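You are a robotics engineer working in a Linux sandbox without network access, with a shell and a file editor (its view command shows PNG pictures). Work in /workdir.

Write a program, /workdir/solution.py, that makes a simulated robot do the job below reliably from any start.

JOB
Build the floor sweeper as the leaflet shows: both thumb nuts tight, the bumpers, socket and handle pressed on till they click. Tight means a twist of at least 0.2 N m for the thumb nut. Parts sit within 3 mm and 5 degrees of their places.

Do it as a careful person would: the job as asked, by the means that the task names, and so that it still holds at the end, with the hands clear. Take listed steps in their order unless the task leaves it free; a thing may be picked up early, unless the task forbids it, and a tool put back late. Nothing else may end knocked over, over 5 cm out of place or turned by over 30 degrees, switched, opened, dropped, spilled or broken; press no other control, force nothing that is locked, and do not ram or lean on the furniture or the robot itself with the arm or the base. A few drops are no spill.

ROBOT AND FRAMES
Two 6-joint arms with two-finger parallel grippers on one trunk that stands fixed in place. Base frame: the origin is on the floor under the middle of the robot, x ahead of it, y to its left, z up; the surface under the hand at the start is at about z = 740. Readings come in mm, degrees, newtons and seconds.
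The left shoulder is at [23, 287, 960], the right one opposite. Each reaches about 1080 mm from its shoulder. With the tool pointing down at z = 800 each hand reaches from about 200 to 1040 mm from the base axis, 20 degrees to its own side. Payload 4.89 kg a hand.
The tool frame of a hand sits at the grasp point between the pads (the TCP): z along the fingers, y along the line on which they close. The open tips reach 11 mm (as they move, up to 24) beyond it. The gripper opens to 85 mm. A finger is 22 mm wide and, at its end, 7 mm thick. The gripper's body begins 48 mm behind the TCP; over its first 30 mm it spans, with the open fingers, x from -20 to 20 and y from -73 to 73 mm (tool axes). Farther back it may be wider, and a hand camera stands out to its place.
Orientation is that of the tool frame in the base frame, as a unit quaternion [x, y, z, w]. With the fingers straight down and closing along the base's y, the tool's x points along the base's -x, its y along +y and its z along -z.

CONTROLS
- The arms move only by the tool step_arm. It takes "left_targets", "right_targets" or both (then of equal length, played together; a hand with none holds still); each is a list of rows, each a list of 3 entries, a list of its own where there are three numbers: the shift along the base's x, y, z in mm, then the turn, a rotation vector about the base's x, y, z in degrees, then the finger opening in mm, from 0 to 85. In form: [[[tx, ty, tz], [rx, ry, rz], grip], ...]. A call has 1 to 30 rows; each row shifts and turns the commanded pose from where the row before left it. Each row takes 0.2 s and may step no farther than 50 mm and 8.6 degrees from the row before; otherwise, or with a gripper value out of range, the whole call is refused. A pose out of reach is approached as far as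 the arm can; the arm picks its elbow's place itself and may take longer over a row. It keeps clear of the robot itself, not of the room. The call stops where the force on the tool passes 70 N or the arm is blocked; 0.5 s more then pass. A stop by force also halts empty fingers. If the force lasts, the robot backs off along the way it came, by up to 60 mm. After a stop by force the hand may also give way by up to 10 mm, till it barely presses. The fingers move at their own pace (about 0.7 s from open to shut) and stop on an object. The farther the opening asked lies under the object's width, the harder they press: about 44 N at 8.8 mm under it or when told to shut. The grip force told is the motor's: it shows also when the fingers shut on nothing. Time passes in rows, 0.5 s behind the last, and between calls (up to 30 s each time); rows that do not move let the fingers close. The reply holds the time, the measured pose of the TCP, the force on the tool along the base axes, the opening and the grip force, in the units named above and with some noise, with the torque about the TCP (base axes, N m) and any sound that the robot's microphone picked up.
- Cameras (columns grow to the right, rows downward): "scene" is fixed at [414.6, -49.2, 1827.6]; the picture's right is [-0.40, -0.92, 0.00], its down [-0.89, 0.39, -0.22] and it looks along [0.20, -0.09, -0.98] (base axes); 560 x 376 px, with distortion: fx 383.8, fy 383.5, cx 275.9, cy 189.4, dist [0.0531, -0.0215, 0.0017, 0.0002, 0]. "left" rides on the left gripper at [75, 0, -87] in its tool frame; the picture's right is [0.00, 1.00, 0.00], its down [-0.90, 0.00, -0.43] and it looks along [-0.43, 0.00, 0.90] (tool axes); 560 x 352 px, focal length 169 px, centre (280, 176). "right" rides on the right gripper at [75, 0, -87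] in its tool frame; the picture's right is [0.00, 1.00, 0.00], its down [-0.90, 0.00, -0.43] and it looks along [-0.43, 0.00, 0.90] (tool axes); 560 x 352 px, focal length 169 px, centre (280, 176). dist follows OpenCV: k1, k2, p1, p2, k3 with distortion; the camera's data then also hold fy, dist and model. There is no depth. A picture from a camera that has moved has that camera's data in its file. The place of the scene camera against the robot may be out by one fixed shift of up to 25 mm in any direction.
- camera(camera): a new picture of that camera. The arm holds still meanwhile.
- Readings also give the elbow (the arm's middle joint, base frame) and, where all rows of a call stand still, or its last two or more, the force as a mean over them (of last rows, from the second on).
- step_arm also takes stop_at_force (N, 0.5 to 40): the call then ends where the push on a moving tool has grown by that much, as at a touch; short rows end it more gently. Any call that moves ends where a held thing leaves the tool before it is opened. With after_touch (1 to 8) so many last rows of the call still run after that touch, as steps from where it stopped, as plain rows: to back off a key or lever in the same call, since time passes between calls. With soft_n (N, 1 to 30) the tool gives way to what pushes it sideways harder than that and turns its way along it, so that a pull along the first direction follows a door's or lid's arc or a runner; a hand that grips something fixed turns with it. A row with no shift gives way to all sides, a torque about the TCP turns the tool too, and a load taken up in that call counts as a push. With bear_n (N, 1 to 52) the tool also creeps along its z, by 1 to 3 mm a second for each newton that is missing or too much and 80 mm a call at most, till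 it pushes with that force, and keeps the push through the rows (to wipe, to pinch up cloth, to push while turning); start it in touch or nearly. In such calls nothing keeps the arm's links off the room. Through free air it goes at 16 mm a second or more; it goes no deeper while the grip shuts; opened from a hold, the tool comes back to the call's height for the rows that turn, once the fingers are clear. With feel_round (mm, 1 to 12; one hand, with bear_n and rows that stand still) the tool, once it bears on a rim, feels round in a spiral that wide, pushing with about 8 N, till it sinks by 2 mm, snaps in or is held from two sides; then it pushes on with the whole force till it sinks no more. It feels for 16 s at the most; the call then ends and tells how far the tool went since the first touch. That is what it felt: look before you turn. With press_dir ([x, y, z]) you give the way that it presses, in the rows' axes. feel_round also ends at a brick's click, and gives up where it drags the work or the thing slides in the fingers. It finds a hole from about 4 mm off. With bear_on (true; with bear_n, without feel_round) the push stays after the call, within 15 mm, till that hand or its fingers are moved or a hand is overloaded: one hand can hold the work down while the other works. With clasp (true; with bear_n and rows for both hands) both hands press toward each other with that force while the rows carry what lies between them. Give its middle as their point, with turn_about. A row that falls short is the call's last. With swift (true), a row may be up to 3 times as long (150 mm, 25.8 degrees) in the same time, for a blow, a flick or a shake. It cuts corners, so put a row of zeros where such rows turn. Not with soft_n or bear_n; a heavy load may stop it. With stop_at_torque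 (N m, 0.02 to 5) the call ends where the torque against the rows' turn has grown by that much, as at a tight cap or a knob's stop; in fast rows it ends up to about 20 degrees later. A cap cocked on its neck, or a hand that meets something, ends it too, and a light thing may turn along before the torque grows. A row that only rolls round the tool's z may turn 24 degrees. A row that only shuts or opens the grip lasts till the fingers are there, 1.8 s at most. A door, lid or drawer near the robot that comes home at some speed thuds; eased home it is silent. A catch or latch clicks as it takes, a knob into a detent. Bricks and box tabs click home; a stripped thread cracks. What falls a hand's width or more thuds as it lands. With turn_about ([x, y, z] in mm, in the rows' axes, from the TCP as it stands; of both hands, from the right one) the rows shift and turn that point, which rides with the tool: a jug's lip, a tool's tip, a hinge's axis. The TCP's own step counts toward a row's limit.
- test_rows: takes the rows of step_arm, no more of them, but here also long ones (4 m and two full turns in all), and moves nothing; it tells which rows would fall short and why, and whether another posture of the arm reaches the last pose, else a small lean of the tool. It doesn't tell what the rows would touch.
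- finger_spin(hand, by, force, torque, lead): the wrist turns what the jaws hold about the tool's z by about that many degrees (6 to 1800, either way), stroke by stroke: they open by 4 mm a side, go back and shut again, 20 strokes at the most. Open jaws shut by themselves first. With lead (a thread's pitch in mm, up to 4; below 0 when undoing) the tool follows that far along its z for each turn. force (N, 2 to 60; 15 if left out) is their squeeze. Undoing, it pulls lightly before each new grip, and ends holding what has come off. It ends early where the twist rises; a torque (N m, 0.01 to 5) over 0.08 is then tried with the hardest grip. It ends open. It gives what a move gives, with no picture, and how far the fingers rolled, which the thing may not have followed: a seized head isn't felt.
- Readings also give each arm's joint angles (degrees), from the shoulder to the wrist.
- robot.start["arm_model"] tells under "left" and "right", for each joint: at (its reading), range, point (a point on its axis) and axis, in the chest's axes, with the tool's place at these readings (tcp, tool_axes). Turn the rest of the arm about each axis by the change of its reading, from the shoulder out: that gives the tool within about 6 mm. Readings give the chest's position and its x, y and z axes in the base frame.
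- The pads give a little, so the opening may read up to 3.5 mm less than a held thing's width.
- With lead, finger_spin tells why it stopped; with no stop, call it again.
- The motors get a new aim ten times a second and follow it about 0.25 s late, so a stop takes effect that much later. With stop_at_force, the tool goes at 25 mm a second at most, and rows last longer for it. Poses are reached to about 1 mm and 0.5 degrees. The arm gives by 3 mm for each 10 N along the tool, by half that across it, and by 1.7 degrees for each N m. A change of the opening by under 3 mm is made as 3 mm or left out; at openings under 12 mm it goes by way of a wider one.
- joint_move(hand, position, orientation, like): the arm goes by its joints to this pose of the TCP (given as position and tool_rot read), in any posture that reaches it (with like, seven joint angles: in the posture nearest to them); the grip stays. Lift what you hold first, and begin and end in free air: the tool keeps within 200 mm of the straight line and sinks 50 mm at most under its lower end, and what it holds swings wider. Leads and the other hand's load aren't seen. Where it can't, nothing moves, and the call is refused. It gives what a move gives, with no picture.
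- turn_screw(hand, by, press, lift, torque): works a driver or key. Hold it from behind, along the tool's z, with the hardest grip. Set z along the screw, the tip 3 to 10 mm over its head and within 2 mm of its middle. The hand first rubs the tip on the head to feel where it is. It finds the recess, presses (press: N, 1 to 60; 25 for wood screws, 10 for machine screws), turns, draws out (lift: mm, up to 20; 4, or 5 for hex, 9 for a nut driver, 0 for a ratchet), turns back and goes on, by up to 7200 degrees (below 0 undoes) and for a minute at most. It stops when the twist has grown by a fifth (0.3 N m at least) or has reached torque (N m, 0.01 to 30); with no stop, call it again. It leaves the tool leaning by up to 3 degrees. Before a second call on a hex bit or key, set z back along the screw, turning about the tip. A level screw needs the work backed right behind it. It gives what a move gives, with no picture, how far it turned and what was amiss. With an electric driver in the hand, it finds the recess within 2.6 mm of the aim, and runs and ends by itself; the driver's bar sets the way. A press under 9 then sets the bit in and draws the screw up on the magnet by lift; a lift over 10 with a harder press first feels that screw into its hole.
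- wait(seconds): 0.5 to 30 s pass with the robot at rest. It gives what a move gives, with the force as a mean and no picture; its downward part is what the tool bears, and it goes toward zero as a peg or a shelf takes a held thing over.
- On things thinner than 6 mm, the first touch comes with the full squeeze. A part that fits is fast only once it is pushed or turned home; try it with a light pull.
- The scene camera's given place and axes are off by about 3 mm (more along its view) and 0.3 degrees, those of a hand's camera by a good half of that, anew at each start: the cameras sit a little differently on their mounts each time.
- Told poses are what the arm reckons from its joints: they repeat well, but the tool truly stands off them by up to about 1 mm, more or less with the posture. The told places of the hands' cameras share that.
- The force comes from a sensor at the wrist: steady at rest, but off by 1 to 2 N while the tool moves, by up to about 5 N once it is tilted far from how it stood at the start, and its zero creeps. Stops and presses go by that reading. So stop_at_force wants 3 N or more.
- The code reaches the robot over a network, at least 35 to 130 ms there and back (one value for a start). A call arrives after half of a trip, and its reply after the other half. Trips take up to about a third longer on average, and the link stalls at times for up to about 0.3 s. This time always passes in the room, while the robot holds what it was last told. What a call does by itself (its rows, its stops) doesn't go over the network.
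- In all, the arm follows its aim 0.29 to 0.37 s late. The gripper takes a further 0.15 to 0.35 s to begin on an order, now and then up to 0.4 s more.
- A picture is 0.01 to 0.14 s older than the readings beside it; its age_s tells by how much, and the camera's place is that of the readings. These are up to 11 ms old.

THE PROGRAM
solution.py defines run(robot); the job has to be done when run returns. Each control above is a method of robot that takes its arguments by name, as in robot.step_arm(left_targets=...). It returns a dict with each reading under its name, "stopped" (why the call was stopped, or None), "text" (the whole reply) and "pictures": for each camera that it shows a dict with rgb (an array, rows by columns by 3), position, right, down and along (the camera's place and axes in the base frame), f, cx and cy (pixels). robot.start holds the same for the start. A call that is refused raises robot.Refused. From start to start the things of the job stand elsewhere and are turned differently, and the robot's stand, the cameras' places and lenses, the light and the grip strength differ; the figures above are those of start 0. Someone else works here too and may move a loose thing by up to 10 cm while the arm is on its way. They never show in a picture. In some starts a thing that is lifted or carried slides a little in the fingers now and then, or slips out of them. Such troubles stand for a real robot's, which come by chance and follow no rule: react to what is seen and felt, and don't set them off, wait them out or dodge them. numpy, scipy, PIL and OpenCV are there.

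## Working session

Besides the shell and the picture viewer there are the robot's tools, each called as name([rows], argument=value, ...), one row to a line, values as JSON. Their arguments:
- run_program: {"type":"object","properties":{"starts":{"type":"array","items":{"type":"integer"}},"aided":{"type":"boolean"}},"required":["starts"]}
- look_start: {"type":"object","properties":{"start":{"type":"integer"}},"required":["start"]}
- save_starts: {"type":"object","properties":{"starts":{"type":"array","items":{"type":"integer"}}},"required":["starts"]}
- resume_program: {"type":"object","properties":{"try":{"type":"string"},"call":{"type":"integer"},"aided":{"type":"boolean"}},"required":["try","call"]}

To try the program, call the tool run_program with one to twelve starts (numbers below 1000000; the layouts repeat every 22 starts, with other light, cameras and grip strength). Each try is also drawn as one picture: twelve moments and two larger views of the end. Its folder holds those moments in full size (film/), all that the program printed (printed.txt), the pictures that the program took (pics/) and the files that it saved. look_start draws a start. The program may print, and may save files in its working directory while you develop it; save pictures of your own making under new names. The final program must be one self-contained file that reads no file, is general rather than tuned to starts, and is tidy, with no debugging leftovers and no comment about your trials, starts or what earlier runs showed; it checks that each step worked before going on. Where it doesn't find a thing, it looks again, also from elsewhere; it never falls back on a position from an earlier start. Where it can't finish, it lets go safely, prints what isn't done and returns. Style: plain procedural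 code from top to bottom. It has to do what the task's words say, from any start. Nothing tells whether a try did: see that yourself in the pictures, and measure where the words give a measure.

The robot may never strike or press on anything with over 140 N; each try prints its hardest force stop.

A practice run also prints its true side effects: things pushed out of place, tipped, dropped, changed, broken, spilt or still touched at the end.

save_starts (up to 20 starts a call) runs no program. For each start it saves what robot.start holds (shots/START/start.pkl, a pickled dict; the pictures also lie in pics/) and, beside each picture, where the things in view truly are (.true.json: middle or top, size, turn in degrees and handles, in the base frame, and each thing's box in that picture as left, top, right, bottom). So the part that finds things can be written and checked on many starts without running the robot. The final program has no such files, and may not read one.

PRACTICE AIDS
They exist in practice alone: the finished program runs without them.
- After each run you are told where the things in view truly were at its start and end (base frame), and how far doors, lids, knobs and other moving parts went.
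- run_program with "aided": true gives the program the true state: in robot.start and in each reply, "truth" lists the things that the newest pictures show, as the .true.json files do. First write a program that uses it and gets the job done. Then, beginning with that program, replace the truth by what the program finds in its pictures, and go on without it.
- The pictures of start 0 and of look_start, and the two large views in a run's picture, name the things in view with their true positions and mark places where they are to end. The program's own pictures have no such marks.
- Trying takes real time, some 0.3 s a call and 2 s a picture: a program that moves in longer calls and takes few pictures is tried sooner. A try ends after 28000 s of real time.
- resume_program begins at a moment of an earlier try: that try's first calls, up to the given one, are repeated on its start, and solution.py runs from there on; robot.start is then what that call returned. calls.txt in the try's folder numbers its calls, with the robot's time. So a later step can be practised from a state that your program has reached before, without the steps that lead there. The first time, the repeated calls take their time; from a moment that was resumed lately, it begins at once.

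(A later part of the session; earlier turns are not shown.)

```bash
cd /workdir && cat src/20_vision.py src/30_world.py
```

```text
# ---------------------------------------------------------------- pictures

WOOD = np.array([1.19, 1.0, 0.725])
MOUNT = {}
CAST = {}


def wood_colour(rgb):
    top = cv2.GaussianBlur(rgb[:rgb.shape[0] // 2 + 15], (0, 0), 1.5)
    hue, saturation, value = cv2.split(cv2.cvtColor(top, cv2.COLOR_RGB2HSV))
    wood = (hue > 11) & (hue < 27) & (saturation > 65) & (saturation < 160) & (value > 60)
    return np.median(top[wood], axis=0) if wood.sum() > 500 else WOOD * 120


def soft(value, width):
    return np.clip(0.5 + value / (2 * width), 0, 1)


def paints(image):
    """How much each pixel of a picture, balanced against the wood, looks like each paint."""
    red, green, blue = cv2.split(cv2.GaussianBlur(image, (0, 0), 0.6))
    total = red + green + blue
    light = total / WOOD.sum()
    a, b = (red - green) / (total + 0.15), ((red + green) / 2 - blue) / (total + 0.15)
    warm = 0.55 * a + 0.83 * b
    out = np.zeros(image.shape[:2] + (STEEL,), np.float32)
    out[..., RED] = soft(a - 0.8 * b - 0.035, 0.02) * soft(a - 0.07, 0.02) * soft(light - 0.1, 0.03)
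    out[..., GREEN] = soft(-a - 0.01, 0.02) * soft(b - 0.045, 0.02) * soft(light - 0.12, 0.04)
    out[..., BLUE] = soft(-warm - 0.125, 0.03) * soft(light - 0.1, 0.03)
    out[..., YELLOW] = soft(b + 0.1 * np.clip(light, 0.6, 1.3) - 0.295, 0.03) * np.clip(1 - out.sum(axis=2), 0, 1)
    plain = np.clip(1 - out.sum(axis=2), 0, 1)
    brown = soft(warm - 0.075, 0.025) * soft(light - 0.11, 0.04)
    out[..., BENCH] = plain * brown
    out[..., DARK] = plain * (1 - brown) * soft(0.75 - light, 0.15)
    out[..., WHITE] = plain * (1 - brown) * soft(light - 0.75, 0.15)
    out[..., GREY] = plain * (1 - brown) * soft(light - 0.25, 0.1)
    out[..., BRISTLE] = soft(0.42 - cv2.morphologyEx(light, cv2.MORPH_OPEN, np.ones((5, 5))), 0.12)
    return out


def make_view(picture, hand, tool, gap):
    rgb = picture["rgb"]
    wood = wood_colour(rgb)
    tint = CAST.setdefault(hand, wood / wood[1] / WOOD)
    image = (rgb / (tint * wood[1])).astype(np.float32)
    axes = np.array([picture["right"], picture["down"], picture["along"]], float).T
    return {"hand": hand, "tool": tool, "gap": gap, "image": image, "paint": paints(image),
            "told": pose(picture["position"], Rotation.from_matrix(axes).as_matrix()),
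            "f": picture["f"], "centre": np.array([picture["cx"], picture["cy"]]) - 0.5}


def eye_of(view):
    return view["told"] @ MOUNT[view["hand"]]


def to_pixels(view, points):
    """Pixels of points that are given in the camera's frame."""
    return points[..., :2] / np.maximum(points[..., 2:], 1.0) * view["f"] + view["centre"]


def project(view, points):
    return to_pixels(view, apply(inverse(eye_of(view)), points))


def to_rays(view, pixels):
    """Rays of unit depth in the camera's frame."""
    flat = (pixels - view["centre"]) / view["f"]
    return np.concatenate([flat, np.ones(flat.shape[:-1] + (1,))], axis=-1)


def sample(image, pixels, border=cv2.BORDER_REPLICATE):
    pixels = pixels.astype(np.float32)
    return cv2.remap(image, pixels[..., 0], pixels[..., 1], cv2.INTER_LINEAR, borderMode=border)


def outline_mask(view, bodies, margin=0):
    """The pixels that these (model, pose) bodies cover."""
    mask = np.zeros(view["image"].shape[:2], np.uint8)
    for shape, place in bodies:
        local = inverse(eye_of(view)) @ place
        for corners, _ in shape["solids"]:
            points = apply(local, corners)
            if points[:, 2].min() > 1:
                pixels = np.round(np.clip(to_pixels(view, points), -3000, 3000) * 8).astype(np.int32)
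                cv2.fillConvexPoly(mask, cv2.convexHull(pixels), 1, shift=3)
    return cv2.dilate(mask, np.ones((2 * margin + 1,) * 2, np.uint8)) > 0


def open_pixels(view):
    """1 where the hand's own fingers leave the view free."""
    if "open" not in view:
        free = ~outline_mask(view, [(fingers_model(round(view["gap"])), view["tool"])], 2)
        free[:2], free[-2:], free[:, :2], free[:, -2:] = False, False, False, False
        view["open"] = free.astype(np.float32)
    return view["open"]


# ---------------------------------------------------------------- fitting models to pictures

def visible_edges(view, shape, place, others):
    """The edge samples of a model that show in a view, the paints on their two sides, and which stand alone."""
    local = inverse(eye_of(view)) @ place
    back = inverse(local)
    sight = back[:3, 3] - shape["point"]
    one, two = np.sum(sight * shape["one"], axis=1), np.sum(sight * shape["two"], axis=1)
    crease = (one > 0) & (two > 0) & (np.sum(shape["one"] * shape["two"], axis=1) < 0.5)
    points = apply(local, shape["point"])
    pixels = to_pixels(view, points)
    free = sample(open_pixels(view), pixels[None], cv2.BORDER_CONSTANT)[0] > 0.99
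    along = to_pixels(view, points + shape["tangent"] @ local[:3, :3].T) - pixels
    broad = np.linalg.norm(along, axis=1) * points[:, 2] / view["f"] > 0.35
    index = np.flatnonzero(((one * two < 0) | crease) & free & broad & (points[:, 2] > 20))
    if not len(index):
        return index, None, None
    normal = unit(along[index, ::-1] * [1, -1])
    rays = to_rays(view, pixels[index, None] + normal[:, None] * np.array([-2.2, -0.3, 0.3, 2.2])[:, None])
    rays = rays.reshape(-1, 3)
    depth, paint, facing = cast(shape, back[:3, 3], rays @ back[:3, :3].T)
    own = np.ones(len(rays), bool)
    for other, where in others:
        seen_from = inverse(where) @ eye_of(view)
        ways = rays @ seen_from[:3, :3].T
        miss = np.linalg.norm(np.cross(unit(ways), other["middle"] - seen_from[:3, 3]), axis=1)
        near = np.flatnonzero(miss < other["radius"])
        if len(near):
            far, colour, _ = cast(other, seen_from[:3, 3], ways[near])
            nearer = far < depth[near]
            near = near[nearer]
            depth[near], paint[near], facing[near], own[near] = far[nearer], colour[nearer], 0, False
    depth, paint, own = depth.reshape(-1, 4), paint.reshape(-1, 4), own.reshape(-1, 4)
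    bend = np.linalg.norm(np.diff(facing.reshape(-1, 4, 3), axis=1), axis=2)
    border = np.diff(paint, axis=1) != 0
    lone = np.all((border | (bend > 1.05)) == [False, True, False], axis=1)
    tinted = np.all(border == [False, True, False], axis=1) & np.isin(paint, (YELLOW, BLUE, RED, GREEN)).any(axis=1)
    in_front = depth[:, 1:3].min(axis=1) > 0.96 * points[index, 2] - 1
    keep = (lone & in_front | tinted) & own[:, 1:3].any(axis=1) & (paint != HIDDEN).all(axis=1)
    return index[keep], paint[keep, 1:3], lone[keep]


def find_edges(view, shape, place, others, reach):
    """Searches across each expected edge for the real one; gives model points, normals, pixels and weights."""
    index, sides, lone = visible_edges(view, shape, place, others)
    if not len(index):
        return np.zeros((0, 3)), np.zeros((0, 2)), np.zeros((0, 2)), np.zeros(0)
    points = shape["point"][index]
    pixels = project(view, apply(place, points))
    along = unit(project(view, apply(place, points + shape["tangent"][index])) - pixels)
    normal = along[:, ::-1] * [1, -1]
    offsets = np.arange(-2 * np.ceil(reach) - 4, 2 * np.ceil(reach) + 5) / 2
    line = pixels[:, None] + normal[:, None] * offsets[:, None]
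    colour = sum(sample(view["image"], line + along[:, None] * k) for k in (-1, 0, 1)) / 3
    inward = np.where(np.isin(sides[:, 0], shape["paint"]), -2.0, 2.0)[:, None]
    shading = unit(sample(view["image"], (pixels + normal * inward)[:, None])) * ~lone[:, None, None]
    colour = colour - shading * np.sum(colour * shading, axis=2, keepdims=True)
    slope = np.linalg.norm(ndimage.gaussian_filter1d(colour, 1.2, axis=1, order=1), axis=2) * 2
    looks = np.dstack([sample(view["paint"][..., k:k + 3], line) for k in range(0, STEEL, 3)])
    rows = np.arange(len(index))
    agree = np.ones((len(index), len(offsets) - 8))
    for side, part in ((0, slice(0, -8)), (1, slice(8, None))):
        here, there = sides[:, side], sides[:, 1 - side]
        alike = looks[rows, part, np.clip(here, 0, BRISTLE)]
        unlike = 1 - 0.6 * looks[rows, part, np.clip(there, 0, BRISTLE)] * (there != STEEL)[:, None]
        agree *= np.where((here == NOTHING)[:, None], unlike, np.where((here == STEEL)[:, None], 0.6, 0.1 + 0.9 * alike))
    middle = slope[:, 4:-4]
    peak = (middle >= slope[:, 3:-5]) & (middle > slope[:, 5:-3])
    score = peak * agree * middle ** 2 / (middle ** 2 + 0.06 ** 2)
    best = np.argmax(score * np.sqrt(middle) * np.exp(-0.5 * (offsets[4:-4] / reach) ** 2), axis=1)
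    low, top, high = (slope[rows, best + k] for k in (3, 4, 5))
    fine = np.clip(0.25 * (high - low) / np.maximum(2 * top - low - high, 1e-6), -0.25, 0.25)
    return points, normal, pixels + normal * (offsets[best + 4] + fine)[:, None], score[rows, best]


def edge_rows(view, place, edges, pivot):
    """Edge errors in pixels, and how they change with the body's pose and with the camera's mount."""
    points, normal, found, _ = edges
    eye = eye_of(view)
    world = apply(place, points)
    local = apply(inverse(eye), world)
    error = np.sum((found - to_pixels(view, local)) * normal, axis=1)
    pull = np.column_stack([normal, -np.sum(normal * local[:, :2], axis=1) / local[:, 2]]) * view["f"] / local[:, 2:]
    in_world = pull @ eye[:3, :3].T
    by_body = np.hstack([in_world, np.radians(np.cross(world - pivot[:3, 3], in_world))])
    by_mount = -np.hstack([pull, np.radians(np.cross(local, pull))])
    return error, by_body, by_mount


def nudged(place, step):
    return pose(place[:3, 3] + step[:3], turn(step[3:]) @ place[:3, :3])


def offset_of(place, origin):
    return np.concatenate([place[:3, 3] - origin[:3, 3], turn_of(place[:3, :3] @ origin[:3, :3].T)])


def fit_edges(views, shape, guess, leeway, others=(), reaches=(5, 3, 2, 1.5), pivot=None):
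    """Refines a pose. Leeway is how far the guess may be off along and about the axes of the pivot.

    Gives the pose and the share of the expected edges that were found in place, each axis counting alike.
    """
    origin = pose(apply(guess, shape["middle"])) if pivot is None else pivot
    axes = np.kron(np.eye(2), origin[:3, :3])
    stiffness = axes @ np.diag(1 / np.asarray(leeway, float) ** 2) @ axes.T
    pivot, place, share = origin, guess, 0.0
    for reach in reaches:
        edges = [find_edges(view, shape, place, others, reach) for view in views]
        trust = np.concatenate([found[3] for found in edges] + [[]])
        if len(trust) < 8:
            return place, 0.0
        for _ in range(4):
            rows = [edge_rows(view, place, found, pivot) for view, found in zip(views, edges)]
            error, slope = np.concatenate([r[0] for r in rows]), np.vstack([r[1] for r in rows])
            weight = trust / (1 + (error / (0.4 * reach)) ** 2) ** 1.5
            pivot = nudged(pivot, np.linalg.solve(slope.T @ (slope * weight[:, None]) + stiffness,
                                                  slope.T @ (weight * error) - stiffness @ offset_of(pivot, origin)))
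            place = pivot @ inverse(origin) @ guess
        facing = unit(slope[:, :3] @ place[:3, :3]) ** 2
        vote = facing @ (1 / (facing.sum(axis=0) + 8))
        share = float(vote @ (np.minimum(1, 4 * trust) * np.exp(-0.5 * (error / 0.8) ** 2)) / max(vote.sum(), 1.2))
    return place, share


def fit_mounts(views, shape, guess, leeway, others=(), reaches=(5, 3, 2, 1.5, 1.5)):
    """Fits a body and, with it, how the hand cameras really sit on their mounts."""
    stiffness = np.diag(1 / np.concatenate([leeway, [2, 2, 4, 0.15, 0.15, 0.15] * 2]) ** 2)
    place = guess
    for reach in reaches:
        edges = [find_edges(view, shape, place, others, reach) for view in views]
        for _ in range(4):
            state = np.concatenate([offset_of(place, guess)] + [offset_of(MOUNT[hand], np.eye(4)) for hand in HANDS])
            matrix, vector = stiffness.copy(), -stiffness @ state
            for view, found in zip(views, edges):
                error, by_body, by_mount = edge_rows(view, place, found, place)
                slope = np.hstack([by_body] + [by_mount * (hand == view["hand"]) for hand in HANDS])
                weight = 0.2 * found[3] / (1 + (error / (0.5 * reach)) ** 2) ** 1.5
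                matrix += slope.T @ (slope * weight[:, None])
                vector += slope.T @ (weight * error)
            step = np.linalg.solve(matrix, vector).reshape(3, 6)
            place = nudged(place, step[0])
            for hand, change in zip(HANDS, step[1:]):
                MOUNT[hand] = MOUNT[hand] @ pose(change[:3], turn(change[3:]))
    return place


def paint_table(view, others):
    """For each pixel and paint: 1 where it shows, -1 where it doesn't, little where a known thing explains it."""
    table = np.zeros(view["image"].shape[:2] + (HIDDEN + 1,), np.float32)
    table[..., :STEEL] = 2 * view["paint"] - 1
    for shape, place in others:
        own = set(shape["paint"]) - {BENCH, STEEL, HIDDEN}
        if HIDDEN in shape["paint"] and YELLOW not in own:
            table[outline_mask(view, [(shape, place)], 1)] = 0
        elif own:
            own |= {DARK, WHITE, BRISTLE} if GREY in own else {DARK, BRISTLE} if own & {DARK, BRISTLE} else {BRISTLE}
            covered = outline_mask(view, [(shape, place)], 1)
            table[covered] = np.minimum(table[covered], [0.15 if paint in own else 1 for paint in range(HIDDEN + 1)])
    return table * open_pixels(view)[..., None]


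def paint_score(views, tables, shape, places, count):
    """For each pose, how much of the model's visible skin lies on pixels of its own paint."""
    score, seen = np.zeros(len(places)), np.full(len(places), 1e-6)
    for view, table in zip(views, tables):
        local = (inverse(eye_of(view)) @ places).astype(np.float32)
        points = local[:, :3, :3] @ shape["skin"][:count].T.astype(np.float32) + local[:, :3, 3:]
        normals = local[:, :3, :3] @ shape["skin_normal"][:count].T.astype(np.float32)
        facing = np.maximum(0, -np.sum(points * normals, axis=1) / np.linalg.norm(points, axis=1))
        scale = view["f"] / np.maximum(points[:, 2], 1)
        column = np.clip(points[:, 0] * scale + view["centre"][0] + 0.5, 0, table.shape[1] - 1).astype(int)
        row = np.clip(points[:, 1] * scale + view["centre"][1] + 0.5, 0, table.shape[0] - 1).astype(int)
        value = table[row, column, shape["skin_paint"][:count]]
        score += np.sum(facing * value, axis=1)
        seen += np.sum(facing * (value != 0), axis=1)
    return score, score / seen


def stands_out(views, tables, shape, place):
    """How far the model's paints end where its outline ends."""
    spill, own = [], [paint for paint in range(STEEL) if np.mean(shape["skin_paint"] == paint) > 0.1]
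    for view, table in zip(views, tables):
        inside = outline_mask(view, [(shape, place)], 2)
        ring = (cv2.dilate(inside.astype(np.uint8), np.ones((5, 5), np.uint8)) > 0) & ~inside
        spill.extend(table[ring][:, own].max(axis=1) > 0.3)
< truncated lines 283-341 >
...26, {16: [UPRIGHT, ON_SIDE, (140, 170)]}),
         "socket": ((GREEN,), 10, {18: [(70, 110), UPRIGHT, (180, 180)]}),
         "roller": ((BRISTLE,), 26, {22: [(85, 95)]}),
         "comb": ((YELLOW,), 14, {24: [UPRIGHT], 4: [ON_SIDE]}),
         "handle": ((DARK,), 10, {180: [UPRIGHT], 12: [ON_SIDE]}),
         "wheel": ((DARK, WHITE), 11, {20: [(20, 55), (80, 90)]}),
         "nut": ((DARK,), 8, {16: [UPRIGHT, (15, 100), (160, 180)]}),
         "bumper": ((WHITE,), 8, {16: [UPRIGHT, (15, 90)]})}


def things(kind, state=None):
    return [thing for thing in THINGS if thing["kind"] == kind and state in (None, thing["state"])]


def add_thing(kind, place, state="loose"):
    THINGS.append({"kind": kind, "shape": SHAPES[kind], "pose": place, "state": state, "tries": 0, "astray": False})
    return THINGS[-1]


def forget(thing):
    THINGS[:] = [other for other in THINGS if other is not thing]


def middle_of(thing):
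    return apply(thing["pose"], thing["shape"]["middle"])


def bodies(*but):
    return [(thing["shape"], thing["pose"]) for thing in THINGS if not any(thing is other for other in but)]


def leeway_of(kind):
    return FLAT if kind == "chassis" else LONG if SHAPES[kind]["radius"] > 40 else FREE


def map_points(height):
    rows, columns = np.mgrid[:MAP_SIZE[0], :MAP_SIZE[1]]
    return np.dstack([MAP_CORNER[0] + rows * CELL, MAP_CORNER[1] + columns * CELL,
                      np.full(rows.shape, ROOM["bench"] + height)])


def map_cells(points):
    cells = np.round((np.asarray(points)[..., :2] - MAP_CORNER) / CELL)
    return np.clip(cells, 0, np.subtract(MAP_SIZE, 1)).astype(np.int32)


def disc(radius):
    return cv2.getStructuringElement(cv2.MORPH_ELLIPSE, (2 * round(radius / CELL) + 1,) * 2)


def mosaic(views, layers, height):
    """One layer of each view, laid on a level plane; steep and near views count most."""
    points, total, weights = map_points(height), 0.0, 1e-9
    for view, layer in zip(views, layers):
        pixels, sight = project(view, points), eye_of(view)[:3, 3] - points
        far = np.linalg.norm(sight, axis=2)
        weight = sample(open_pixels(view), pixels, cv2.BORDER_CONSTANT) * (300 / far) ** 2
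        weight *= np.maximum(sight[..., 2] / far - 0.5, 0) ** 3
        total, weights = total + weight * sample(layer.astype(np.float32), pixels), weights + weight
    return (total / weights).astype(np.float32)


def footprints(shapes, margin):
    mask = np.zeros(MAP_SIZE, np.uint8)
    for shape, place in shapes:
        cv2.fillConvexPoly(mask, cv2.convexHull(map_cells(apply(place, shape["corners"]))[:, ::-1].copy()), 1)
    return cv2.dilate(mask, disc(margin)) > 0


def best_views(views, point, count):
    """The numbers of the views that show a point best."""
    rated = []
    for number, view in enumerate(views):
        sight = eye_of(view)[:3, 3] - point
        if sample(open_pixels(view), project(view, point)[None, None], cv2.BORDER_CONSTANT)[0, 0] > 0.99:
            rated.append((sight @ sight / max(sight[2], 1), number))
    return [number for _, number in sorted(rated)[:count]]


def resting_guesses(kind, spot, lean):
    """Poses in which a part may lie with its middle near a spot and its axis leaning within a range."""
    shape, count = SHAPES[kind], 3000 if kind == "chassis" else 1200
    turns = np.column_stack([RANDOM.uniform(*lean, count), RANDOM.uniform(0, 360, count)])
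    rotations = Rotation.from_euler("xz", turns, degrees=True)
    places = np.tile(np.eye(4), (count, 1, 1))
    places[:, :3, :3] = rotations.as_matrix()
    marked = shape["skin"][shape["skin_paint"] < STEEL]
    scatter = RANDOM.normal(size=(count, 3)) * (3 + 0.05 * shape["radius"])
    places[:, :3, 3] = spot - rotations.apply((marked.min(axis=0) + marked.max(axis=0)) / 2) + scatter
    raised = 0 if kind == "chassis" else RANDOM.uniform(0, support_height(spot) + 10, count)
    places[:, 2, 3] = ROOM["bench"] - (places[:, 2, :3] @ shape["corners"].T).min(axis=1) + raised
    return places


def search_spot(views, tables, kind, spot, leans, others, tries):
    """The best pose of a part near a spot, and its merit. The first range of leans is the usual one."""
    best = (None, -1.0)
    for lean in leans:
        guesses = resting_guesses(kind, spot, lean)
        place, merit = search_pose(views, tables, SHAPES[kind], guesses, leeway_of(kind), others, tries=tries)
        merit *= stands_out(views, tables, SHAPES[kind], place) * (1 if lean is leans[0] else 0.95)
        if merit > best[1]:
            best = (place, merit)
    return best


def support_height(spot):
    """How high the chassis or the cover stands under a spot."""
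    height = 0.0
    for thing in things("chassis") + things("cover"):
        if np.all(np.abs(apply(inverse(thing["pose"]), spot)[:2]) < (105, 80)):
            top = WALL_TOP if thing["kind"] == "chassis" else COVER_TOP
            height = max(height, thing["pose"][2, 3] + top - ROOM["bench"])
    return height


def likely_spots(views, tables, kind, height, area):
    """Where blobs of about a part's paint and size lie, the clearest first."""
    colours, size, _ = SIGNS[kind]
    plan = area * mosaic(views, [soft(table[..., list(colours)].max(axis=2) - 0.4, 0.2) for table in tables], height)
    blobs = cv2.GaussianBlur(plan, (0, 0), size / CELL) - cv2.GaussianBlur(plan, (0, 0), 2 * size / CELL)
    peaks = np.argwhere((blobs == cv2.dilate(blobs, disc(size))) & (blobs > 0.008) & area)
    return [np.append(MAP_CORNER + cell * CELL, ROOM["bench"] + height)
            for cell in sorted(peaks, key=lambda cell: -blobs[tuple(cell)])]


def clashes(kind, place, *but):
    """Whether a part in this pose would lie within a known thing that isn't made to hold it."""
    shape = SHAPES[kind]
    holders = things("cover", "built") + things("socket", "built") if kind in ("socket", "handle") else []
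    return any(np.mean(distance_to(there, apply(inverse(where) @ place, shape["skin"])) < 0) > 0.25
               or np.mean(distance_to(shape, apply(inverse(place) @ where, there["skin"])) < 0) > 0.25
               for there, where in bodies(*things("rack"), *things("strip"), *holders, *but))


def find_parts(views, kinds, area):
    """Adds missing parts of these kinds that show within an area of the map; tells whether it found any."""
    others = bodies()
    tables = [paint_table(view, others) for view in views]
    found = []
    for kind in kinds:
        missing = COUNTS[kind] - len(things(kind))
        for height, leans in SIGNS[kind][2].items():
            for spot in likely_spots(views, tables, kind, height, area)[:missing + 3 + len(kinds)]:
                chosen = best_views(views, spot, 3)
                if chosen:
                    place, merit = search_spot([views[k] for k in chosen], [tables[k] for k in chosen], kind, spot,
                                               leans, others, 4 // len(leans))
                    found.append((merit * area[tuple(map_cells(place[:3, 3]))], kind, place))
                    log("  cand", kind, spot, place[:3, 3], place[:3, 2], merit, found[-1][0])
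    for merit, kind, place in sorted(found, key=lambda entry: -entry[0] * (1.6 if entry[1] == "wheel" else 1)):
        best = max(entry[0] for entry in found if entry[1] == kind)
        if merit > max(FAR_FIT, best / 2) and len(things(kind)) < COUNTS[kind] and not clashes(kind, place):
            add_thing(kind, place)
            log("found", kind, place[:3, 3], place[:3, 2], merit)
    return len(THINGS) > len(others)


def find_all_parts(views, area, groups=GROUPS):
    for group in groups:
        for _ in range(3):
            missing = [kind for kind in group if len(things(kind)) < COUNTS[kind]]
            if not missing or not find_parts(views, missing, area):
                break


def shows_bench(views, height):
    """The map cells at a height through which some view sees the bare bench."""
    points, seen = map_points(height), False
    for view in views:
        if "bench" not in view:
            wood = ((view["paint"][..., BENCH] > 0.8) & (open_pixels(view) > 0)).astype(np.uint8)
            _, labels, stats, _ = cv2.connectedComponentsWithStats(cv2.erode(wood, np.ones((3, 3), np.uint8)))
            view["bench"] = ((stats[labels, cv2.CC_STAT_AREA] > 400) & (labels > 0)).astype(np.float32)
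        seen = seen | (sample(view["bench"], project(view, points), cv2.BORDER_CONSTANT) > 0.9)
    return seen


def heights_seen(views):
    """How high things may stand on the bench: as high as no view sees the bench through them."""
    standing, height = ndimage.distance_transform_edt(ROOM["top"]) * CELL > 30, np.zeros(MAP_SIZE, np.float32)
    for level in np.arange(12, TALLEST, 12):
        standing &= ndimage.binary_dilation(~shows_bench(views, level), iterations=3)
        height[standing] = level + 12
    return np.maximum(ndimage.minimum_filter(height, 3), height * (height > 80))


def match_plan(layers, pattern, size, yaws, area):
    """The pose on the bench at which a pattern, a function of x and y, matches some maps best."""
    best, cells = (-np.inf, None), round(size / CELL)
    for yaw in yaws:
        local = np.dstack(np.mgrid[-cells:cells + 1, -cells:cells + 1]) * CELL @ turn(Z * yaw)[:2, :2]
        score = area * sum(cv2.filter2D(layer.astype(np.float32), -1, kernel, borderType=cv2.BORDER_CONSTANT)
                           for layer, kernel in zip(layers, pattern(local[..., 0], local[..., 1])))
        cell = np.unravel_index(np.argmax(score), score.shape)
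        if score[cell] > best[0]:
            best = (score[cell], pose([*(MAP_CORNER + np.multiply(cell, CELL)), ROOM["bench"]], turn(Z * yaw)))
    log("pattern", best[0], best[1][:3, 3])
    return best[1]


def board_pattern(kind, x, y):
    """A board is redder than the bench round it, and its pegs and forks are dark."""
    (low_x, low_y, _), (high_x, high_y, _) = SHAPES[kind]["solids"][0][0][[0, -1]]
    beyond = np.max([low_x - x, x - high_x, low_y - y, y - high_y], axis=0)
    inside, around = beyond < 0, (beyond >= 0) & (beyond < 10)
    points = np.column_stack([x.ravel(), y.ravel(), np.full(x.size, 14)])
    pegs = np.zeros(x.shape)
    pegs[inside] = np.abs(distance_to(SHAPES[kind], points[inside.ravel()]) + 2) < 3
    return [inside / inside.sum() - around / around.sum(), 1.5 * pegs / pegs.sum()]


def leaflet_pattern(x, y):
    inside = (x > 0) & (x < 40) & (np.abs(y) < 210)
    around = (x > -20) & (x < 40) & (np.abs(y) < 270) & ~inside
    return [around / around.sum() - inside / inside.sum()]


def add_fixture(kind, views, guess, play, reaches):
    leeway = (play, play, 0.1, 0.02, 0.02, play / 3)
    return add_thing(kind, fit_edges(views, SHAPES[kind], guess, leeway, bodies(), reaches)[0], "fixed")


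def map_bench(views):
    """Finds the wooden top, the leaflet on it and the work place before that leaflet."""
    wood = shows_bench(views, 0).astype(np.uint8)
    _, labels, stats, _ = cv2.connectedComponentsWithStats(cv2.morphologyEx(wood, cv2.MORPH_OPEN, disc(10)))
    cells = np.argwhere(labels == 1 + np.argmax(stats[1:, cv2.CC_STAT_AREA]))
    top = np.zeros(MAP_SIZE, np.uint8)
    cv2.fillConvexPoly(top, cv2.boxPoints(cv2.minAreaRect(cells[:, ::-1].copy())).astype(np.int32), 1)
    ROOM["top"] = top > 0
    x, y, _ = np.moveaxis(map_points(0), 2, 0)
    guess = match_plan([wood], leaflet_pattern, 280, range(-40, 41, 2), ROOM["top"] & (np.abs(y) < STATION / 2))
    leaflet = add_fixture("leaflet", views, guess, 5, (5, 3, 2))
    ROOM["station"] = (np.abs(y - leaflet["pose"][1, 3]) < STATION) & (x > NEAREST) & ~footprints(bodies(), 0)
    ROOM["station"] &= ROOM["top"].any(axis=1, keepdims=True) & (x < x[ROOM["top"]].max() - 15)


def find_boards(views):
    """Adds the two boards, whose forks and pegs the fingers have to miss."""
    images = [cv2.GaussianBlur(view["image"], (0, 0), 0.6) for view in views]
    redness = mosaic(views, [(i[..., 0] + i[..., 2] - 2 * i[..., 1]) / (i.sum(axis=2) + 0.1) for i in images], 8)
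    light = np.log(mosaic(views, [i.sum(axis=2) for i in images], 14) + 0.1)
    wood = (mosaic(views, [view["paint"][..., BENCH] for view in views], 8) > 0.7) & ROOM["station"]
    wood &= ndimage.distance_transform_edt(ROOM["top"]) * CELL > 25
    roomy = ndimage.distance_transform_edt(ROOM["station"]) * CELL
    redness = np.clip((redness - np.median(redness[wood])) / 0.02, -1, 1)
    spots = np.clip((cv2.GaussianBlur(light, (0, 0), 4) - light) / 0.15, -1, 1)
    for kind, size, turns in (("rack", 230, 360), ("strip", 140, 180)):
        bare = wood & ~footprints(bodies(), 4)
        guess = match_plan([redness * bare, spots * bare], functools.partial(board_pattern, kind), size,
                           range(0, turns, 2), roomy > 0.6 * SHAPES[kind]["half"][1])
        add_fixture(kind, [views[k] for k in best_views(views, guess[:3, 3], 4)], guess, 2, (2, 1.5))


def find_racked_parts(views):
    """Adds the combs and the handle if they show in their holders."""
    rack = things("rack")[0]["pose"]
    for kind, at in (("comb", (0, 0, 21)), ("comb", (47, 0, 21)), ("handle", (166, -66, 8))):
        guess = rack @ pose(at, turn(Z * 90))
        tables = [paint_table(view, bodies()) for view in views]
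        place, share = fit_edges(views, SHAPES[kind], guess, (1, 1, 0.3, 0.3, 0.3, 0.5), bodies(), (3, 2))
        shown = paint_score(views, tables, SHAPES[kind], place[None], 400)[1][0]
        if shown > -0.5 and not clashes(kind, place):
            add_thing(kind, place)
            log("found", kind, place[:3, 3], share, shown)


def map_clutter(views):
    """Maps what has no model, on the bench and beyond it, and takes the tall things out of the work place."""
    top, height = ROOM["top"], heights_seen(views)
    height[footprints(bodies(), 25)] = 0
    _, labels, stats, _ = cv2.connectedComponentsWithStats((height > 70).astype(np.uint8))
    foreign = (labels > 0) & (stats[labels, cv2.CC_STAT_WIDTH:cv2.CC_STAT_AREA].max(axis=2) * CELL > 60)
    ROOM["station"] &= cv2.dilate(foreign.astype(np.uint8), disc(10)) == 0
    rows = np.flatnonzero(top.any(axis=1))
    beside = np.clip((ndimage.distance_transform_edt(~top) * CELL - 170) * 2.5, 0, TALLEST)
    beside[:(rows[0] + rows[-1]) // 2] = np.minimum(beside[:(rows[0] + rows[-1]) // 2], 40)
    ROOM["height"] = np.maximum(height, beside)
    ROOM["height"][:round((NEAREST + 60 - MAP_CORNER[0]) / CELL)] = 0
    ROOM["height"][rows[-1] + 1:] = 3 * TALLEST


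def spread_clutter():
    """Turns the heights of all that has no model into a distance field."""
    step = round(VOXEL / CELL)
    parts = [(thing["shape"], thing["pose"]) for thing in THINGS if thing["state"] != "fixed"]
    ROOM["height"][footprints(parts, 18) & ROOM["station"]] = 0
    free = np.arange(0, 2 * TALLEST, VOXEL) >= ndimage.maximum_filter(ROOM["height"], step)[::step, ::step, None]
    ROOM["clutter"] = ndimage.distance_transform_edt(free).astype(np.float32) * VOXEL - VOXEL / 2
```

```bash
cd /workdir && sed -n 280,330p src/20_vision.py; sed -n 1,22p src/30_world.py; cat src/40_arms.py
```

```text
        inside = outline_mask(view, [(shape, place)], 2)
        ring = (cv2.dilate(inside.astype(np.uint8), np.ones((5, 5), np.uint8)) > 0) & ~inside
        spill.extend(table[ring][:, own].max(axis=1) > 0.3)
    return max(0.1, 1 - 2 * np.mean(spill)) if spill else 0.0


def jostled(places, pivots, spread):
    """Poses moved at random along and about the axes of their pivots."""
    noise = RANDOM.normal(size=(len(places), 6)) * spread
    moves = np.tile(np.eye(4), (len(places), 1, 1))
    moves[:, :3, 3], moves[:, :3, :3] = noise[:, :3], Rotation.from_rotvec(noise[:, 3:], degrees=True).as_matrix()
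    return pivots @ moves @ np.linalg.inv(pivots) @ places


def fit_and_rate(views, tables, shape, guess, leeway, others, reaches=(4, 2.5, 1.5), pivot=None):
    """A pose refined by the edges, and its merit by edges and paints."""
    place, share = fit_edges(views, shape, guess, leeway, others, reaches, pivot)
    return place, share * (0.5 + 0.5 * paint_score(views, tables, shape, place[None], 400)[1][0])


def search_pose(views, tables, shape, places, leeway, others, pivot=None, tries=5):
    """Climbs from the best of many guesses, first by paint and then by edges; gives a pose and its merit."""
    places = places[np.argsort(-paint_score(views, tables, shape, places, 100)[0])]
    best = (places[0], 0.0)
    for _ in range(tries):
        place = places[0]
        differs = np.linalg.norm(places[:, :3, 2] - place[:3, 2], axis=1) > 0.4
        differs |= np.linalg.norm(places[:, :3, 3] - place[:3, 3], axis=1) > 6
        if shape["radius"] > 60:
            differs |= places[:, :3, 0] @ place[:3, 0] < 0.9
        for scale in (1, 0.7, 0.5, 0.35, 0.2, 0.12):
            centre = pose(apply(place, shape["middle"])) if pivot is None else pivot
            near = jostled(np.tile(place, (50, 1, 1)), centre, np.multiply(leeway, scale))
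            near[0] = place
            place = near[np.argmax(paint_score(views, tables, shape, near, 400)[0])]
        place, merit = fit_and_rate(views, tables, shape, place, leeway, others, pivot=pivot)
        if merit > best[1]:
            best = (place, merit)
        places = places[differs]
        if not len(places):
            break
    return best


# ---------------------------------------------------------------- what lies on the bench

ROOM = {"bench": 740.0, "clutter": None}
THINGS = []
MAP_CORNER, MAP_SIZE, CELL = np.array([200.0, -900.0]), (500, 900), 2.0
VOXEL, TALLEST, NEAREST, STATION = 6.0, 300.0, 280.0, 600.0
FLAT = (6, 6, 0.02, 0.005, 0.005, 4)
RESTING = (6, 6, 0.15, 0.03, 0.03, 4)
FREE = (4, 4, 4, 15, 15, 15)
LONG = (6, 6, 4, 5, 5, 5)
SLIGHT = (1, 1, 1, 1, 1, 1)
FAR_FIT, GOOD_FIT = 0.2, 0.3
UPRIGHT, ON_SIDE = (0, 0), (90, 90)
GROUPS = (["chassis"], ["cover"], ["pan"], ["socket"], ["roller"], ["comb"], ["handle"], ["wheel", "nut", "bumper"])
# What gives a part away: its paints, the size of its blob and, for each height of that, how its axis may lean.
SIGNS = {"chassis": ((GREY,), 65, {15: [UPRIGHT]}),
         "cover": ((RED,), 50, {16: [UPRIGHT]}),
         "pan": ((BLUE,), 26, {16: [UPRIGHT, ON_SIDE, (140, 170)]}),
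         "socket": ((GREEN,), 10, {18: [(70, 110), UPRIGHT, (180, 180)]}),
         "roller": ((BRISTLE,), 26, {22: [(85, 95)]}),
         "comb": ((YELLOW,), 14, {24: [UPRIGHT], 4: [ON_SIDE]}),
         "handle": ((DARK,), 10, {180: [UPRIGHT], 12: [ON_SIDE]}),
# ---------------------------------------------------------------- the arms

ROBOT = {"clicked": False}
ARMS = {hand: {"side": side, "held": None} for hand, side in zip(HANDS, (1, -1))}
DOWN = np.diag([-1.0, 1.0, -1.0])
CAMERA = np.array([75.0, 0.0, -87.0])
UPPER_ARM, FOREARM, WRIST_ASIDE, WRIST_LINK, WRIST_TO_TCP = 425.0, 392.2, 134.0, 100.0, 242.1
HAND_BALLS = np.array([[84, 0, -101, 31], [50, 0, -120, 22], [0, 0, -105, 41], [0, 0, -145, 43],
                       [0, 0, -190, 45], [0, 0, -242, 50], [0, 0, -275, 48]], float)
ROLL_LIMIT = 168
SETBACKS = (RuntimeError, ValueError, IndexError)


def other(hand):
    return HANDS[1 - HANDS.index(hand)]


def require(condition, trouble):
    if not condition:
        raise RuntimeError(trouble)


def call(control, **arguments):
    try:
        return getattr(ROBOT["link"], control)(**arguments)
    except ROBOT["link"].Refused as refusal:
        raise RuntimeError(f"a call was refused: {refusal}") from refusal


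def take_readings(reply):
    ROBOT["clicked"] |= any(sound in str(reply.get("heard")) for sound in ("click", "snap"))
    for hand, arm in ARMS.items():
        arm["tool"] = pose(reply[f"{hand}_position"], Rotation.from_quat(reply[f"{hand}_tool_rot"]).as_matrix())
        arm["gap"] = float(np.clip(reply[f"{hand}_finger_gap"], 0, 85))
        arm["force"] = np.array(reply[f"{hand}_force"], float)
        if "aim" not in arm or np.any(np.greater(apart(arm["aim"], arm["tool"]), (1.3, 0.6))):
            arm["aim"] = arm["tool"]
    for hand, arm in ARMS.items():
        if arm["held"]:
            arm["held"]["pose"] = arm["tool"] @ arm["hold"]
            if arm["gap"] < arm["width"] / 3:
                give_up_hold(hand)
    return reply


def give_up_hold(hand):
    """Notes that the fingers are empty; the part is expected on the bench under them."""
    thing, ARMS[hand]["held"] = ARMS[hand]["held"], None
    spot = middle_of(thing)
    thing["pose"] = shifted(thing["pose"], Z * (ROOM["bench"] + support_height(spot) + 12 - spot[2]))
    thing["astray"] = True
    raise RuntimeError(f"the {thing['kind']} is no longer in the fingers")


def wrist_axes(hand, places, alongs):
    """The wrist point, the normal of the arm's plane and the direction of the wrist link."""
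    arm = ARMS[hand]
    wrist = places - WRIST_TO_TCP * alongs
    out = wrist - arm["base"]
    swing = np.arctan2(out[:, 1], out[:, 0]) + arm["side"] * np.arcsin(
        WRIST_ASIDE / np.maximum(np.hypot(out[:, 0], out[:, 1]), WRIST_ASIDE))
    normal = np.column_stack([-np.sin(swing), np.cos(swing), np.zeros(len(swing))])
    return wrist, normal, np.cross(alongs, normal)


def roll_of(hand, tools):
    link = wrist_axes(hand, tools[:, :3, 3], tools[:, :3, 2])[2]
    return np.degrees(np.arctan2(-np.sum(link * tools[:, :3, 1], axis=1), -np.sum(link * tools[:, :3, 0], axis=1)))


def posture(hand, tools):
    """For each tool pose, how much reach the arm has to spare, and balls (x, y, z, radius) that cover it."""
    arm = ARMS[hand]
    wrist, normal, link = wrist_axes(hand, tools[:, :3, 3], tools[:, :3, 2])
    knuckle, inward = wrist - WRIST_LINK * unit(link), -arm["side"] * normal
    end = knuckle - (WRIST_ASIDE - 7) * inward
    span = np.linalg.norm(end - arm["base"], axis=1, keepdims=True)
    line = (end - arm["base"]) / span
    ahead = np.minimum((span ** 2 + UPPER_ARM ** 2 - FOREARM ** 2) / (2 * span), UPPER_ARM)
    elbow = arm["base"] + ahead * line + np.sqrt(UPPER_ARM ** 2 - ahead ** 2) * np.cross(line, normal)
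    centres = [tools[:, :3, :3] @ ball[:3] + tools[:, :3, 3] for ball in HAND_BALLS]
    centres += [(wrist + knuckle) / 2, knuckle, knuckle - 25 * unit(link), (knuckle + end) / 2, end - 25 * inward]
    forearm = [end + (elbow - end) * k / 6 for k in range(7)]
    centres += forearm + [elbow + 131 * inward + (arm["base"] - elbow) * k / 5 for k in range(6)]
    radii = np.concatenate([HAND_BALLS[:, 3], [45, 50, 48, 48, 48], [55] * 7, [75] * 6])
    balls = np.dstack([np.stack(centres, axis=1), np.tile(radii, (len(tools), 1))])
    folded = np.linalg.norm(balls[:, :3, None, :3] - balls[:, None, -13:, :3], axis=3).min(axis=(1, 2)) < 115
    awkward = folded | (span[:, 0] < 230) | (np.linalg.norm(link, axis=1) < 0.35)
    awkward |= (np.abs(roll_of(hand, tools)) > ROLL_LIMIT) | (tools[:, 2, 2] > -0.15)
    return np.where(awkward, -100.0, UPPER_ARM + FOREARM - 12 - span[:, 0]), balls


def between(hand, start, goal, fractions):
    """Tool poses on a straight line; the wrist rolls the way round that its range allows."""
    fractions = np.asarray(fractions, float)[:, None]
    tools = np.tile(np.eye(4), (len(fractions), 1, 1))
    tools[:, :3, 3] = start[:3, 3] + fractions * (goal[:3, 3] - start[:3, 3])
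    lean = turn_of(turn_onto(start[:3, 2], goal[:3, 2]))
    tools[:, :3, 2] = Rotation.from_rotvec(fractions * lean, degrees=True).apply(start[:3, 2].copy())
    first, last = np.radians(roll_of(hand, np.array([start, goal])))
    roll = first + fractions * (last - first)
    link = unit(wrist_axes(hand, tools[:, :3, 3], tools[:, :3, 2])[2])
    tools[:, :3, 0] = np.sin(roll) * np.cross(tools[:, :3, 2], link) - np.cos(roll) * link
    tools[:, :3, 1] = np.cross(tools[:, :3, 2], tools[:, :3, 0])
    if abs(last - first) < 1 and apart(start, goal)[1] < 30:
        turns = Rotation.from_rotvec(fractions * offset_of(goal, start)[3:], degrees=True)
        tools[:, :3, :3] = turns.as_matrix() @ start[:3, :3]
    return tools


def way_length(hand, start, goal):
    """The length of a move in mm, a degree of turn counting as 6."""
    tools = between(hand, start, goal, np.linspace(0, 1, 13))
    return 12 * max(max(far, 6 * turned) for far, turned in map(apart, tools[:-1], tools[1:]))


def room_around(points, but=(), limit=90):
    """The distance of each point from the bench and all that stands on it, up to a limit."""
    flat = points.reshape(-1, 3)
    room = np.minimum(flat[:, 2] - ROOM["bench"], limit)
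    if ROOM["clutter"] is not None:
        cells = (flat - [*MAP_CORNER, ROOM["bench"]]) / VOXEL
        room = np.minimum(room, ndimage.map_coordinates(ROOM["clutter"], cells.T, order=1, mode="nearest"))
    squares = np.sum(flat * flat, axis=1)
    for shape, place in bodies(*but, *(arm["held"] for arm in ARMS.values())):
        middle = apply(place, shape["middle"])
        near = np.flatnonzero(squares - 2 * (flat @ middle) + middle @ middle < (shape["radius"] + limit) ** 2)
        local = apply(inverse(place), flat[near])
        beyond = np.linalg.norm(np.maximum(np.abs(local - shape["middle"]) - shape["half"], 0), axis=1)
        close = beyond < room[near]
        if close.any():
            exact = distance_to(shape, local[close])
            room[near[close]] = np.minimum(room[near[close]], np.maximum(exact, np.where(exact > 0, beyond[close], exact)))
    return room.reshape(points.shape[:-1])


def carried(tools, points):
    return np.einsum("nij,kj->nki", tools[:, :3, :3], points) + tools[:, None, :3, 3]


def room_between_hands(tools, gap, there_gap):
    """The room between two hands, for poses of the one in the tool frame of the other."""
    mine, theirs = fingers_model(round(gap)), fingers_model(round(there_gap))
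    tips = mine["hull"][mine["hull"][:, 2] > tip_of(gap) - 22]
    points = carried(tools, np.vstack([mine["corners"], tips[::3]]))
    back = carried(np.linalg.inv(tools), theirs["corners"])
    balls, radii = carried(tools, HAND_BALLS[:4, :3]), HAND_BALLS[:4, 3]
    return np.min([distance_to(theirs, points.reshape(-1, 3)).reshape(len(tools), -1).min(axis=1),
                   np.min(np.linalg.norm(points[:, :, None] - HAND_BALLS[:4, :3], axis=3) - radii, axis=(1, 2)) - 5,
                   np.min(np.linalg.norm(back[:, :, None] - HAND_BALLS[:4, :3], axis=3) - radii, axis=(1, 2)) - 5,
                   np.min(np.linalg.norm(balls[:, :, None] - HAND_BALLS[:4, :3], axis=3) - radii - radii[:, None],
                          axis=(1, 2)) - 12], axis=0)


def room_between(hand, tools, gap, there, there_gap):
    """For each tool pose, the room between this arm and the other one, with its tool there."""
    balls, theirs = posture(hand, tools)[1], posture(other(hand), there[None])[1][0]
    far = np.linalg.norm(balls[:, :, None, :3] - theirs[:, :3], axis=3) - balls[:, :, None, 3] - theirs[:, 3]
    room = np.min([far.min(axis=(1, 2)) - 12,
                   np.min(np.linalg.norm(balls[:, 4:, :3] - there[:3, 3], axis=2) - balls[:, 4:, 3], axis=1) - 70,
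                   np.min(np.linalg.norm(theirs[4:, :3] - tools[:, None, :3, 3], axis=2) - theirs[4:, 3], axis=1) - 70],
                  axis=0)
    return np.minimum(room, room_between_hands(inverse(there) @ tools, gap, there_gap)) if room.min() < 220 else room


def clearance(hand, tools, gap, but=(), fine=False, laden=False, alone=False):
    """For each tool pose, the least room round the fingers and the arm; below zero also when out of reach."""
    arm, twin = ARMS[hand], ARMS[other(hand)]
    spare, balls = posture(hand, tools)
    if spare.min() < 0:
        return np.minimum(spare, 0) - 50
    fingers = fingers_model(round(gap))
    points = [fingers["corners"], fingers["hull"][::9]]
    if fine:
        points.append(fingers["hull"][fingers["hull"][:, 2] > tip_of(gap) - 22])
    if laden and arm["held"]:
        points.append(apply(arm["hold"], arm["held"]["shape"]["hull"][::3]))
    room = np.minimum(room_around(carried(tools, np.vstack(points)), but, 10 if fine else 30).min(axis=1),
                      np.min(room_around(balls[:, :-6, :3], but) - balls[:, :-6, 3], axis=1) - 4)
    return room if alone else np.minimum(room, room_between(hand, tools, gap, twin["tool"], twin["gap"]))


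def send(hand, tools, grip=None, **options):
    """Steps through tool poses, and gives the last reply."""
    arm = ARMS[hand]
    arm["grip"] = arm["grip"] if grip is None else float(np.clip(grip, 0, 85))
    for begin in range(0, len(tools), 30):
        require(not begin or np.all(np.less(apart(arm["tool"], tools[begin - 1]), (12, 4))), "the arm fell short")
        batch = list(tools[begin:begin + 30])
        steps = [offset_of(to, since) for since, to in zip([tools[begin - 1] if begin else arm["aim"]] + batch, batch)]
        rows = [[step[:3].tolist(), step[3:].tolist(), arm["grip"]] for step in steps]
        arm["aim"] = batch[-1]
        reply = take_readings(call("step_arm", **{f"{hand}_targets": rows}, **options))
        if reply["stopped"]:
            break
    return reply


def glide(hand, goals, grip=None):
    """Moves along straight legs, easing into and out of each one."""
    tools, start = [], ARMS[hand]["aim"]
    for goal in goals:
        steps = np.linspace(0, 1, 3 + int(way_length(hand, start, goal) / 30))[1:]
        tools.extend(between(hand, start, goal, steps ** 2 * (3 - 2 * steps)))
        start = goal
    stopped = send(hand, tools, grip)["stopped"]
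    require(not stopped, f"a move was stopped: {stopped}")


def feel(hand, goal, force, step=5.0):
    """Moves slowly and stops at a touch; tells whether the way was free."""
    start = ARMS[hand]["aim"]
    steps = np.linspace(0, 1, 2 + int(way_length(hand, start, goal) / step))[1:]
    return send(hand, between(hand, start, goal, steps), stop_at_force=force)["stopped"] is None


def settle(hand, goal):
    """Moves to a near pose and trims what the joints' friction leaves over."""
    arm = ARMS[hand]
    glide(hand, [goal])
    for _ in range(2):
        error = offset_of(arm["tool"], goal)
        if np.linalg.norm(error[:3]) < 0.5 and np.linalg.norm(error[3:]) < 0.25:
            break
        arm["aim"] = nudged(goal, error * (1 if np.linalg.norm(error[:3]) > 1.3 else 0.5))
        send(hand, [goal] * 2)


def set_fingers(hand, opening):
    send(hand, [ARMS[hand]["aim"]] * 3, opening)


def lift(hand, height):
    glide(hand, [shifted(ARMS[hand]["aim"], Z * height)])


def bear_down(hand, force, **options):
    send(hand, [ARMS[hand]["aim"]] * 4, bear_n=force, press_dir=[0, 0, -1], **options)


def backed(tool, distance):
    return shifted(tool, -distance * tool[:3, 2])


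def raised(hand, tool, height):
    """A pose lifted till the fingers and their load are that high, and drawn in as far as the reach demands."""
    arm = ARMS[hand]
    low = tool[2, 3] - 25
    if arm["held"]:
        low = min(low, apply(tool @ arm["hold"], arm["held"]["shape"]["corners"])[:, 2].min())
    tool = shifted(tool, Z * max(0, ROOM["bench"] + height - low))
    spare = posture(hand, tool[None])[0][0]
    return shifted(tool, unit((tool[:3, 3] - arm["base"]) * [1, 1, 0]) * min(0, 1.3 * spare - 3) * (spare != -100))


def leg_is_free(hand, a, b, gaps, ends, wanted):
    """Whether a straight leg has the room wanted; near the (pose, room) ends of the whole way it needs less."""
    tools, need = between(hand, a, b, np.linspace(0, 1, 2 + int(way_length(hand, a, b) / wanted / 0.7))[1:]), wanted
    for end, room in ends:
        gone = np.linalg.norm(tools[:, :3, 3] - end[:3, 3], axis=1)
        need = np.minimum(need, max(room, -5) - 2 + np.maximum(0, gone - 40) * wanted / 150)
    return all(np.all(clearance(hand, tools, gap, laden=True) >= need) for gap in gaps)


def route(hand, goal, gap):
    """Corners of a free way to a pose, or None: over the top if that is free, else grown from both its ends."""
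    start, gaps = ARMS[hand]["aim"], {round(gap), round(ARMS[hand]["gap"])}
    ends = [(end, min(clearance(hand, end[None], g, laden=True)[0] for g in gaps)) for end in (start, goal)]
    for height in [0] * (apart(start, goal)[0] < 90) + [70, 110, 170, 250, 330]:
        corners = [start, raised(hand, start, height), raised(hand, goal, height), goal]
        if all(leg_is_free(hand, a, b, gaps, ends, 24) for a, b in zip(corners, corners[1:])):
            log("route", hand, 0, height)
            return [b for a, b in zip(corners, corners[1:]) if b is goal or max(apart(a, b)) > 0.5]
    ways = ([[start]], [[goal]])
    for attempt in range(1200 * (ends[1][1] > -7)):
        side = int(len(ways[1]) < len(ways[0]))
        way, size = ways[side][RANDOM.integers(len(ways[side]))], RANDOM.uniform(0.1, 1)
        corner = nudged(way[-1], size * RANDOM.normal([-40, 0, 40, 0, 0, 0], [80, 80, 40, 12, 12, 30]))
        corner, wanted = raised(hand, corner, RANDOM.uniform(0, 330) * size), max(6.0, 18 - attempt / 30)
        if corner[2, 3] < ROOM["bench"] + 500 and leg_is_free(hand, way[-1], corner, gaps, ends, wanted):
            ways[side].append(way + [corner])
            forth, back = ways[0][-1], ways[1][-1]
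            if leg_is_free(hand, forth[-1], back[-1], gaps, ends, wanted):
                log("route", hand, attempt + 1, len(forth), len(back))
                return forth[1:] + back[::-1]
    log("NO ROUTE", hand, start[:3, 3], goal[:3, 3], [room for _, room in ends])
    return None


def travel(hand, goal, grip=None):
    """Goes to a pose by a free way; tells whether it got there."""
    arm = ARMS[hand]
    corners = route(hand, goal, arm["gap"] if grip is None else grip)
    if corners is None and grip is not None and arm["gap"] > grip + 5:
        set_fingers(hand, grip)
        corners = route(hand, goal, grip)
    if corners is None:
        return False
    glide(hand, corners, grip)
    if 1.3 < apart(arm["tool"], goal)[0] < 12:
        glide(hand, [goal])
    return apart(arm["tool"], goal)[0] < 3


def parked(hand):
    return pose([400, ARMS[hand]["side"] * 560, ROOM["bench"] + 350], DOWN)


def park(hand):
    return apart(ARMS[hand]["tool"], parked(hand))[0] < 70 or travel(hand, parked(hand))


def snap(hand):
    picture = call("camera", camera=hand)["pictures"][hand]
    return make_view(picture, hand, ARMS[hand]["tool"], ARMS[hand]["gap"])


def connect(robot):
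    ROBOT["link"] = robot
    take_readings(robot.start)
    for hand, arm in ARMS.items():
        arm["base"] = np.add(robot.start["chest position"], robot.start["arm_model"][hand]["point"][0])
        arm["grip"] = 85.0
        MOUNT[hand] = np.eye(4)
```

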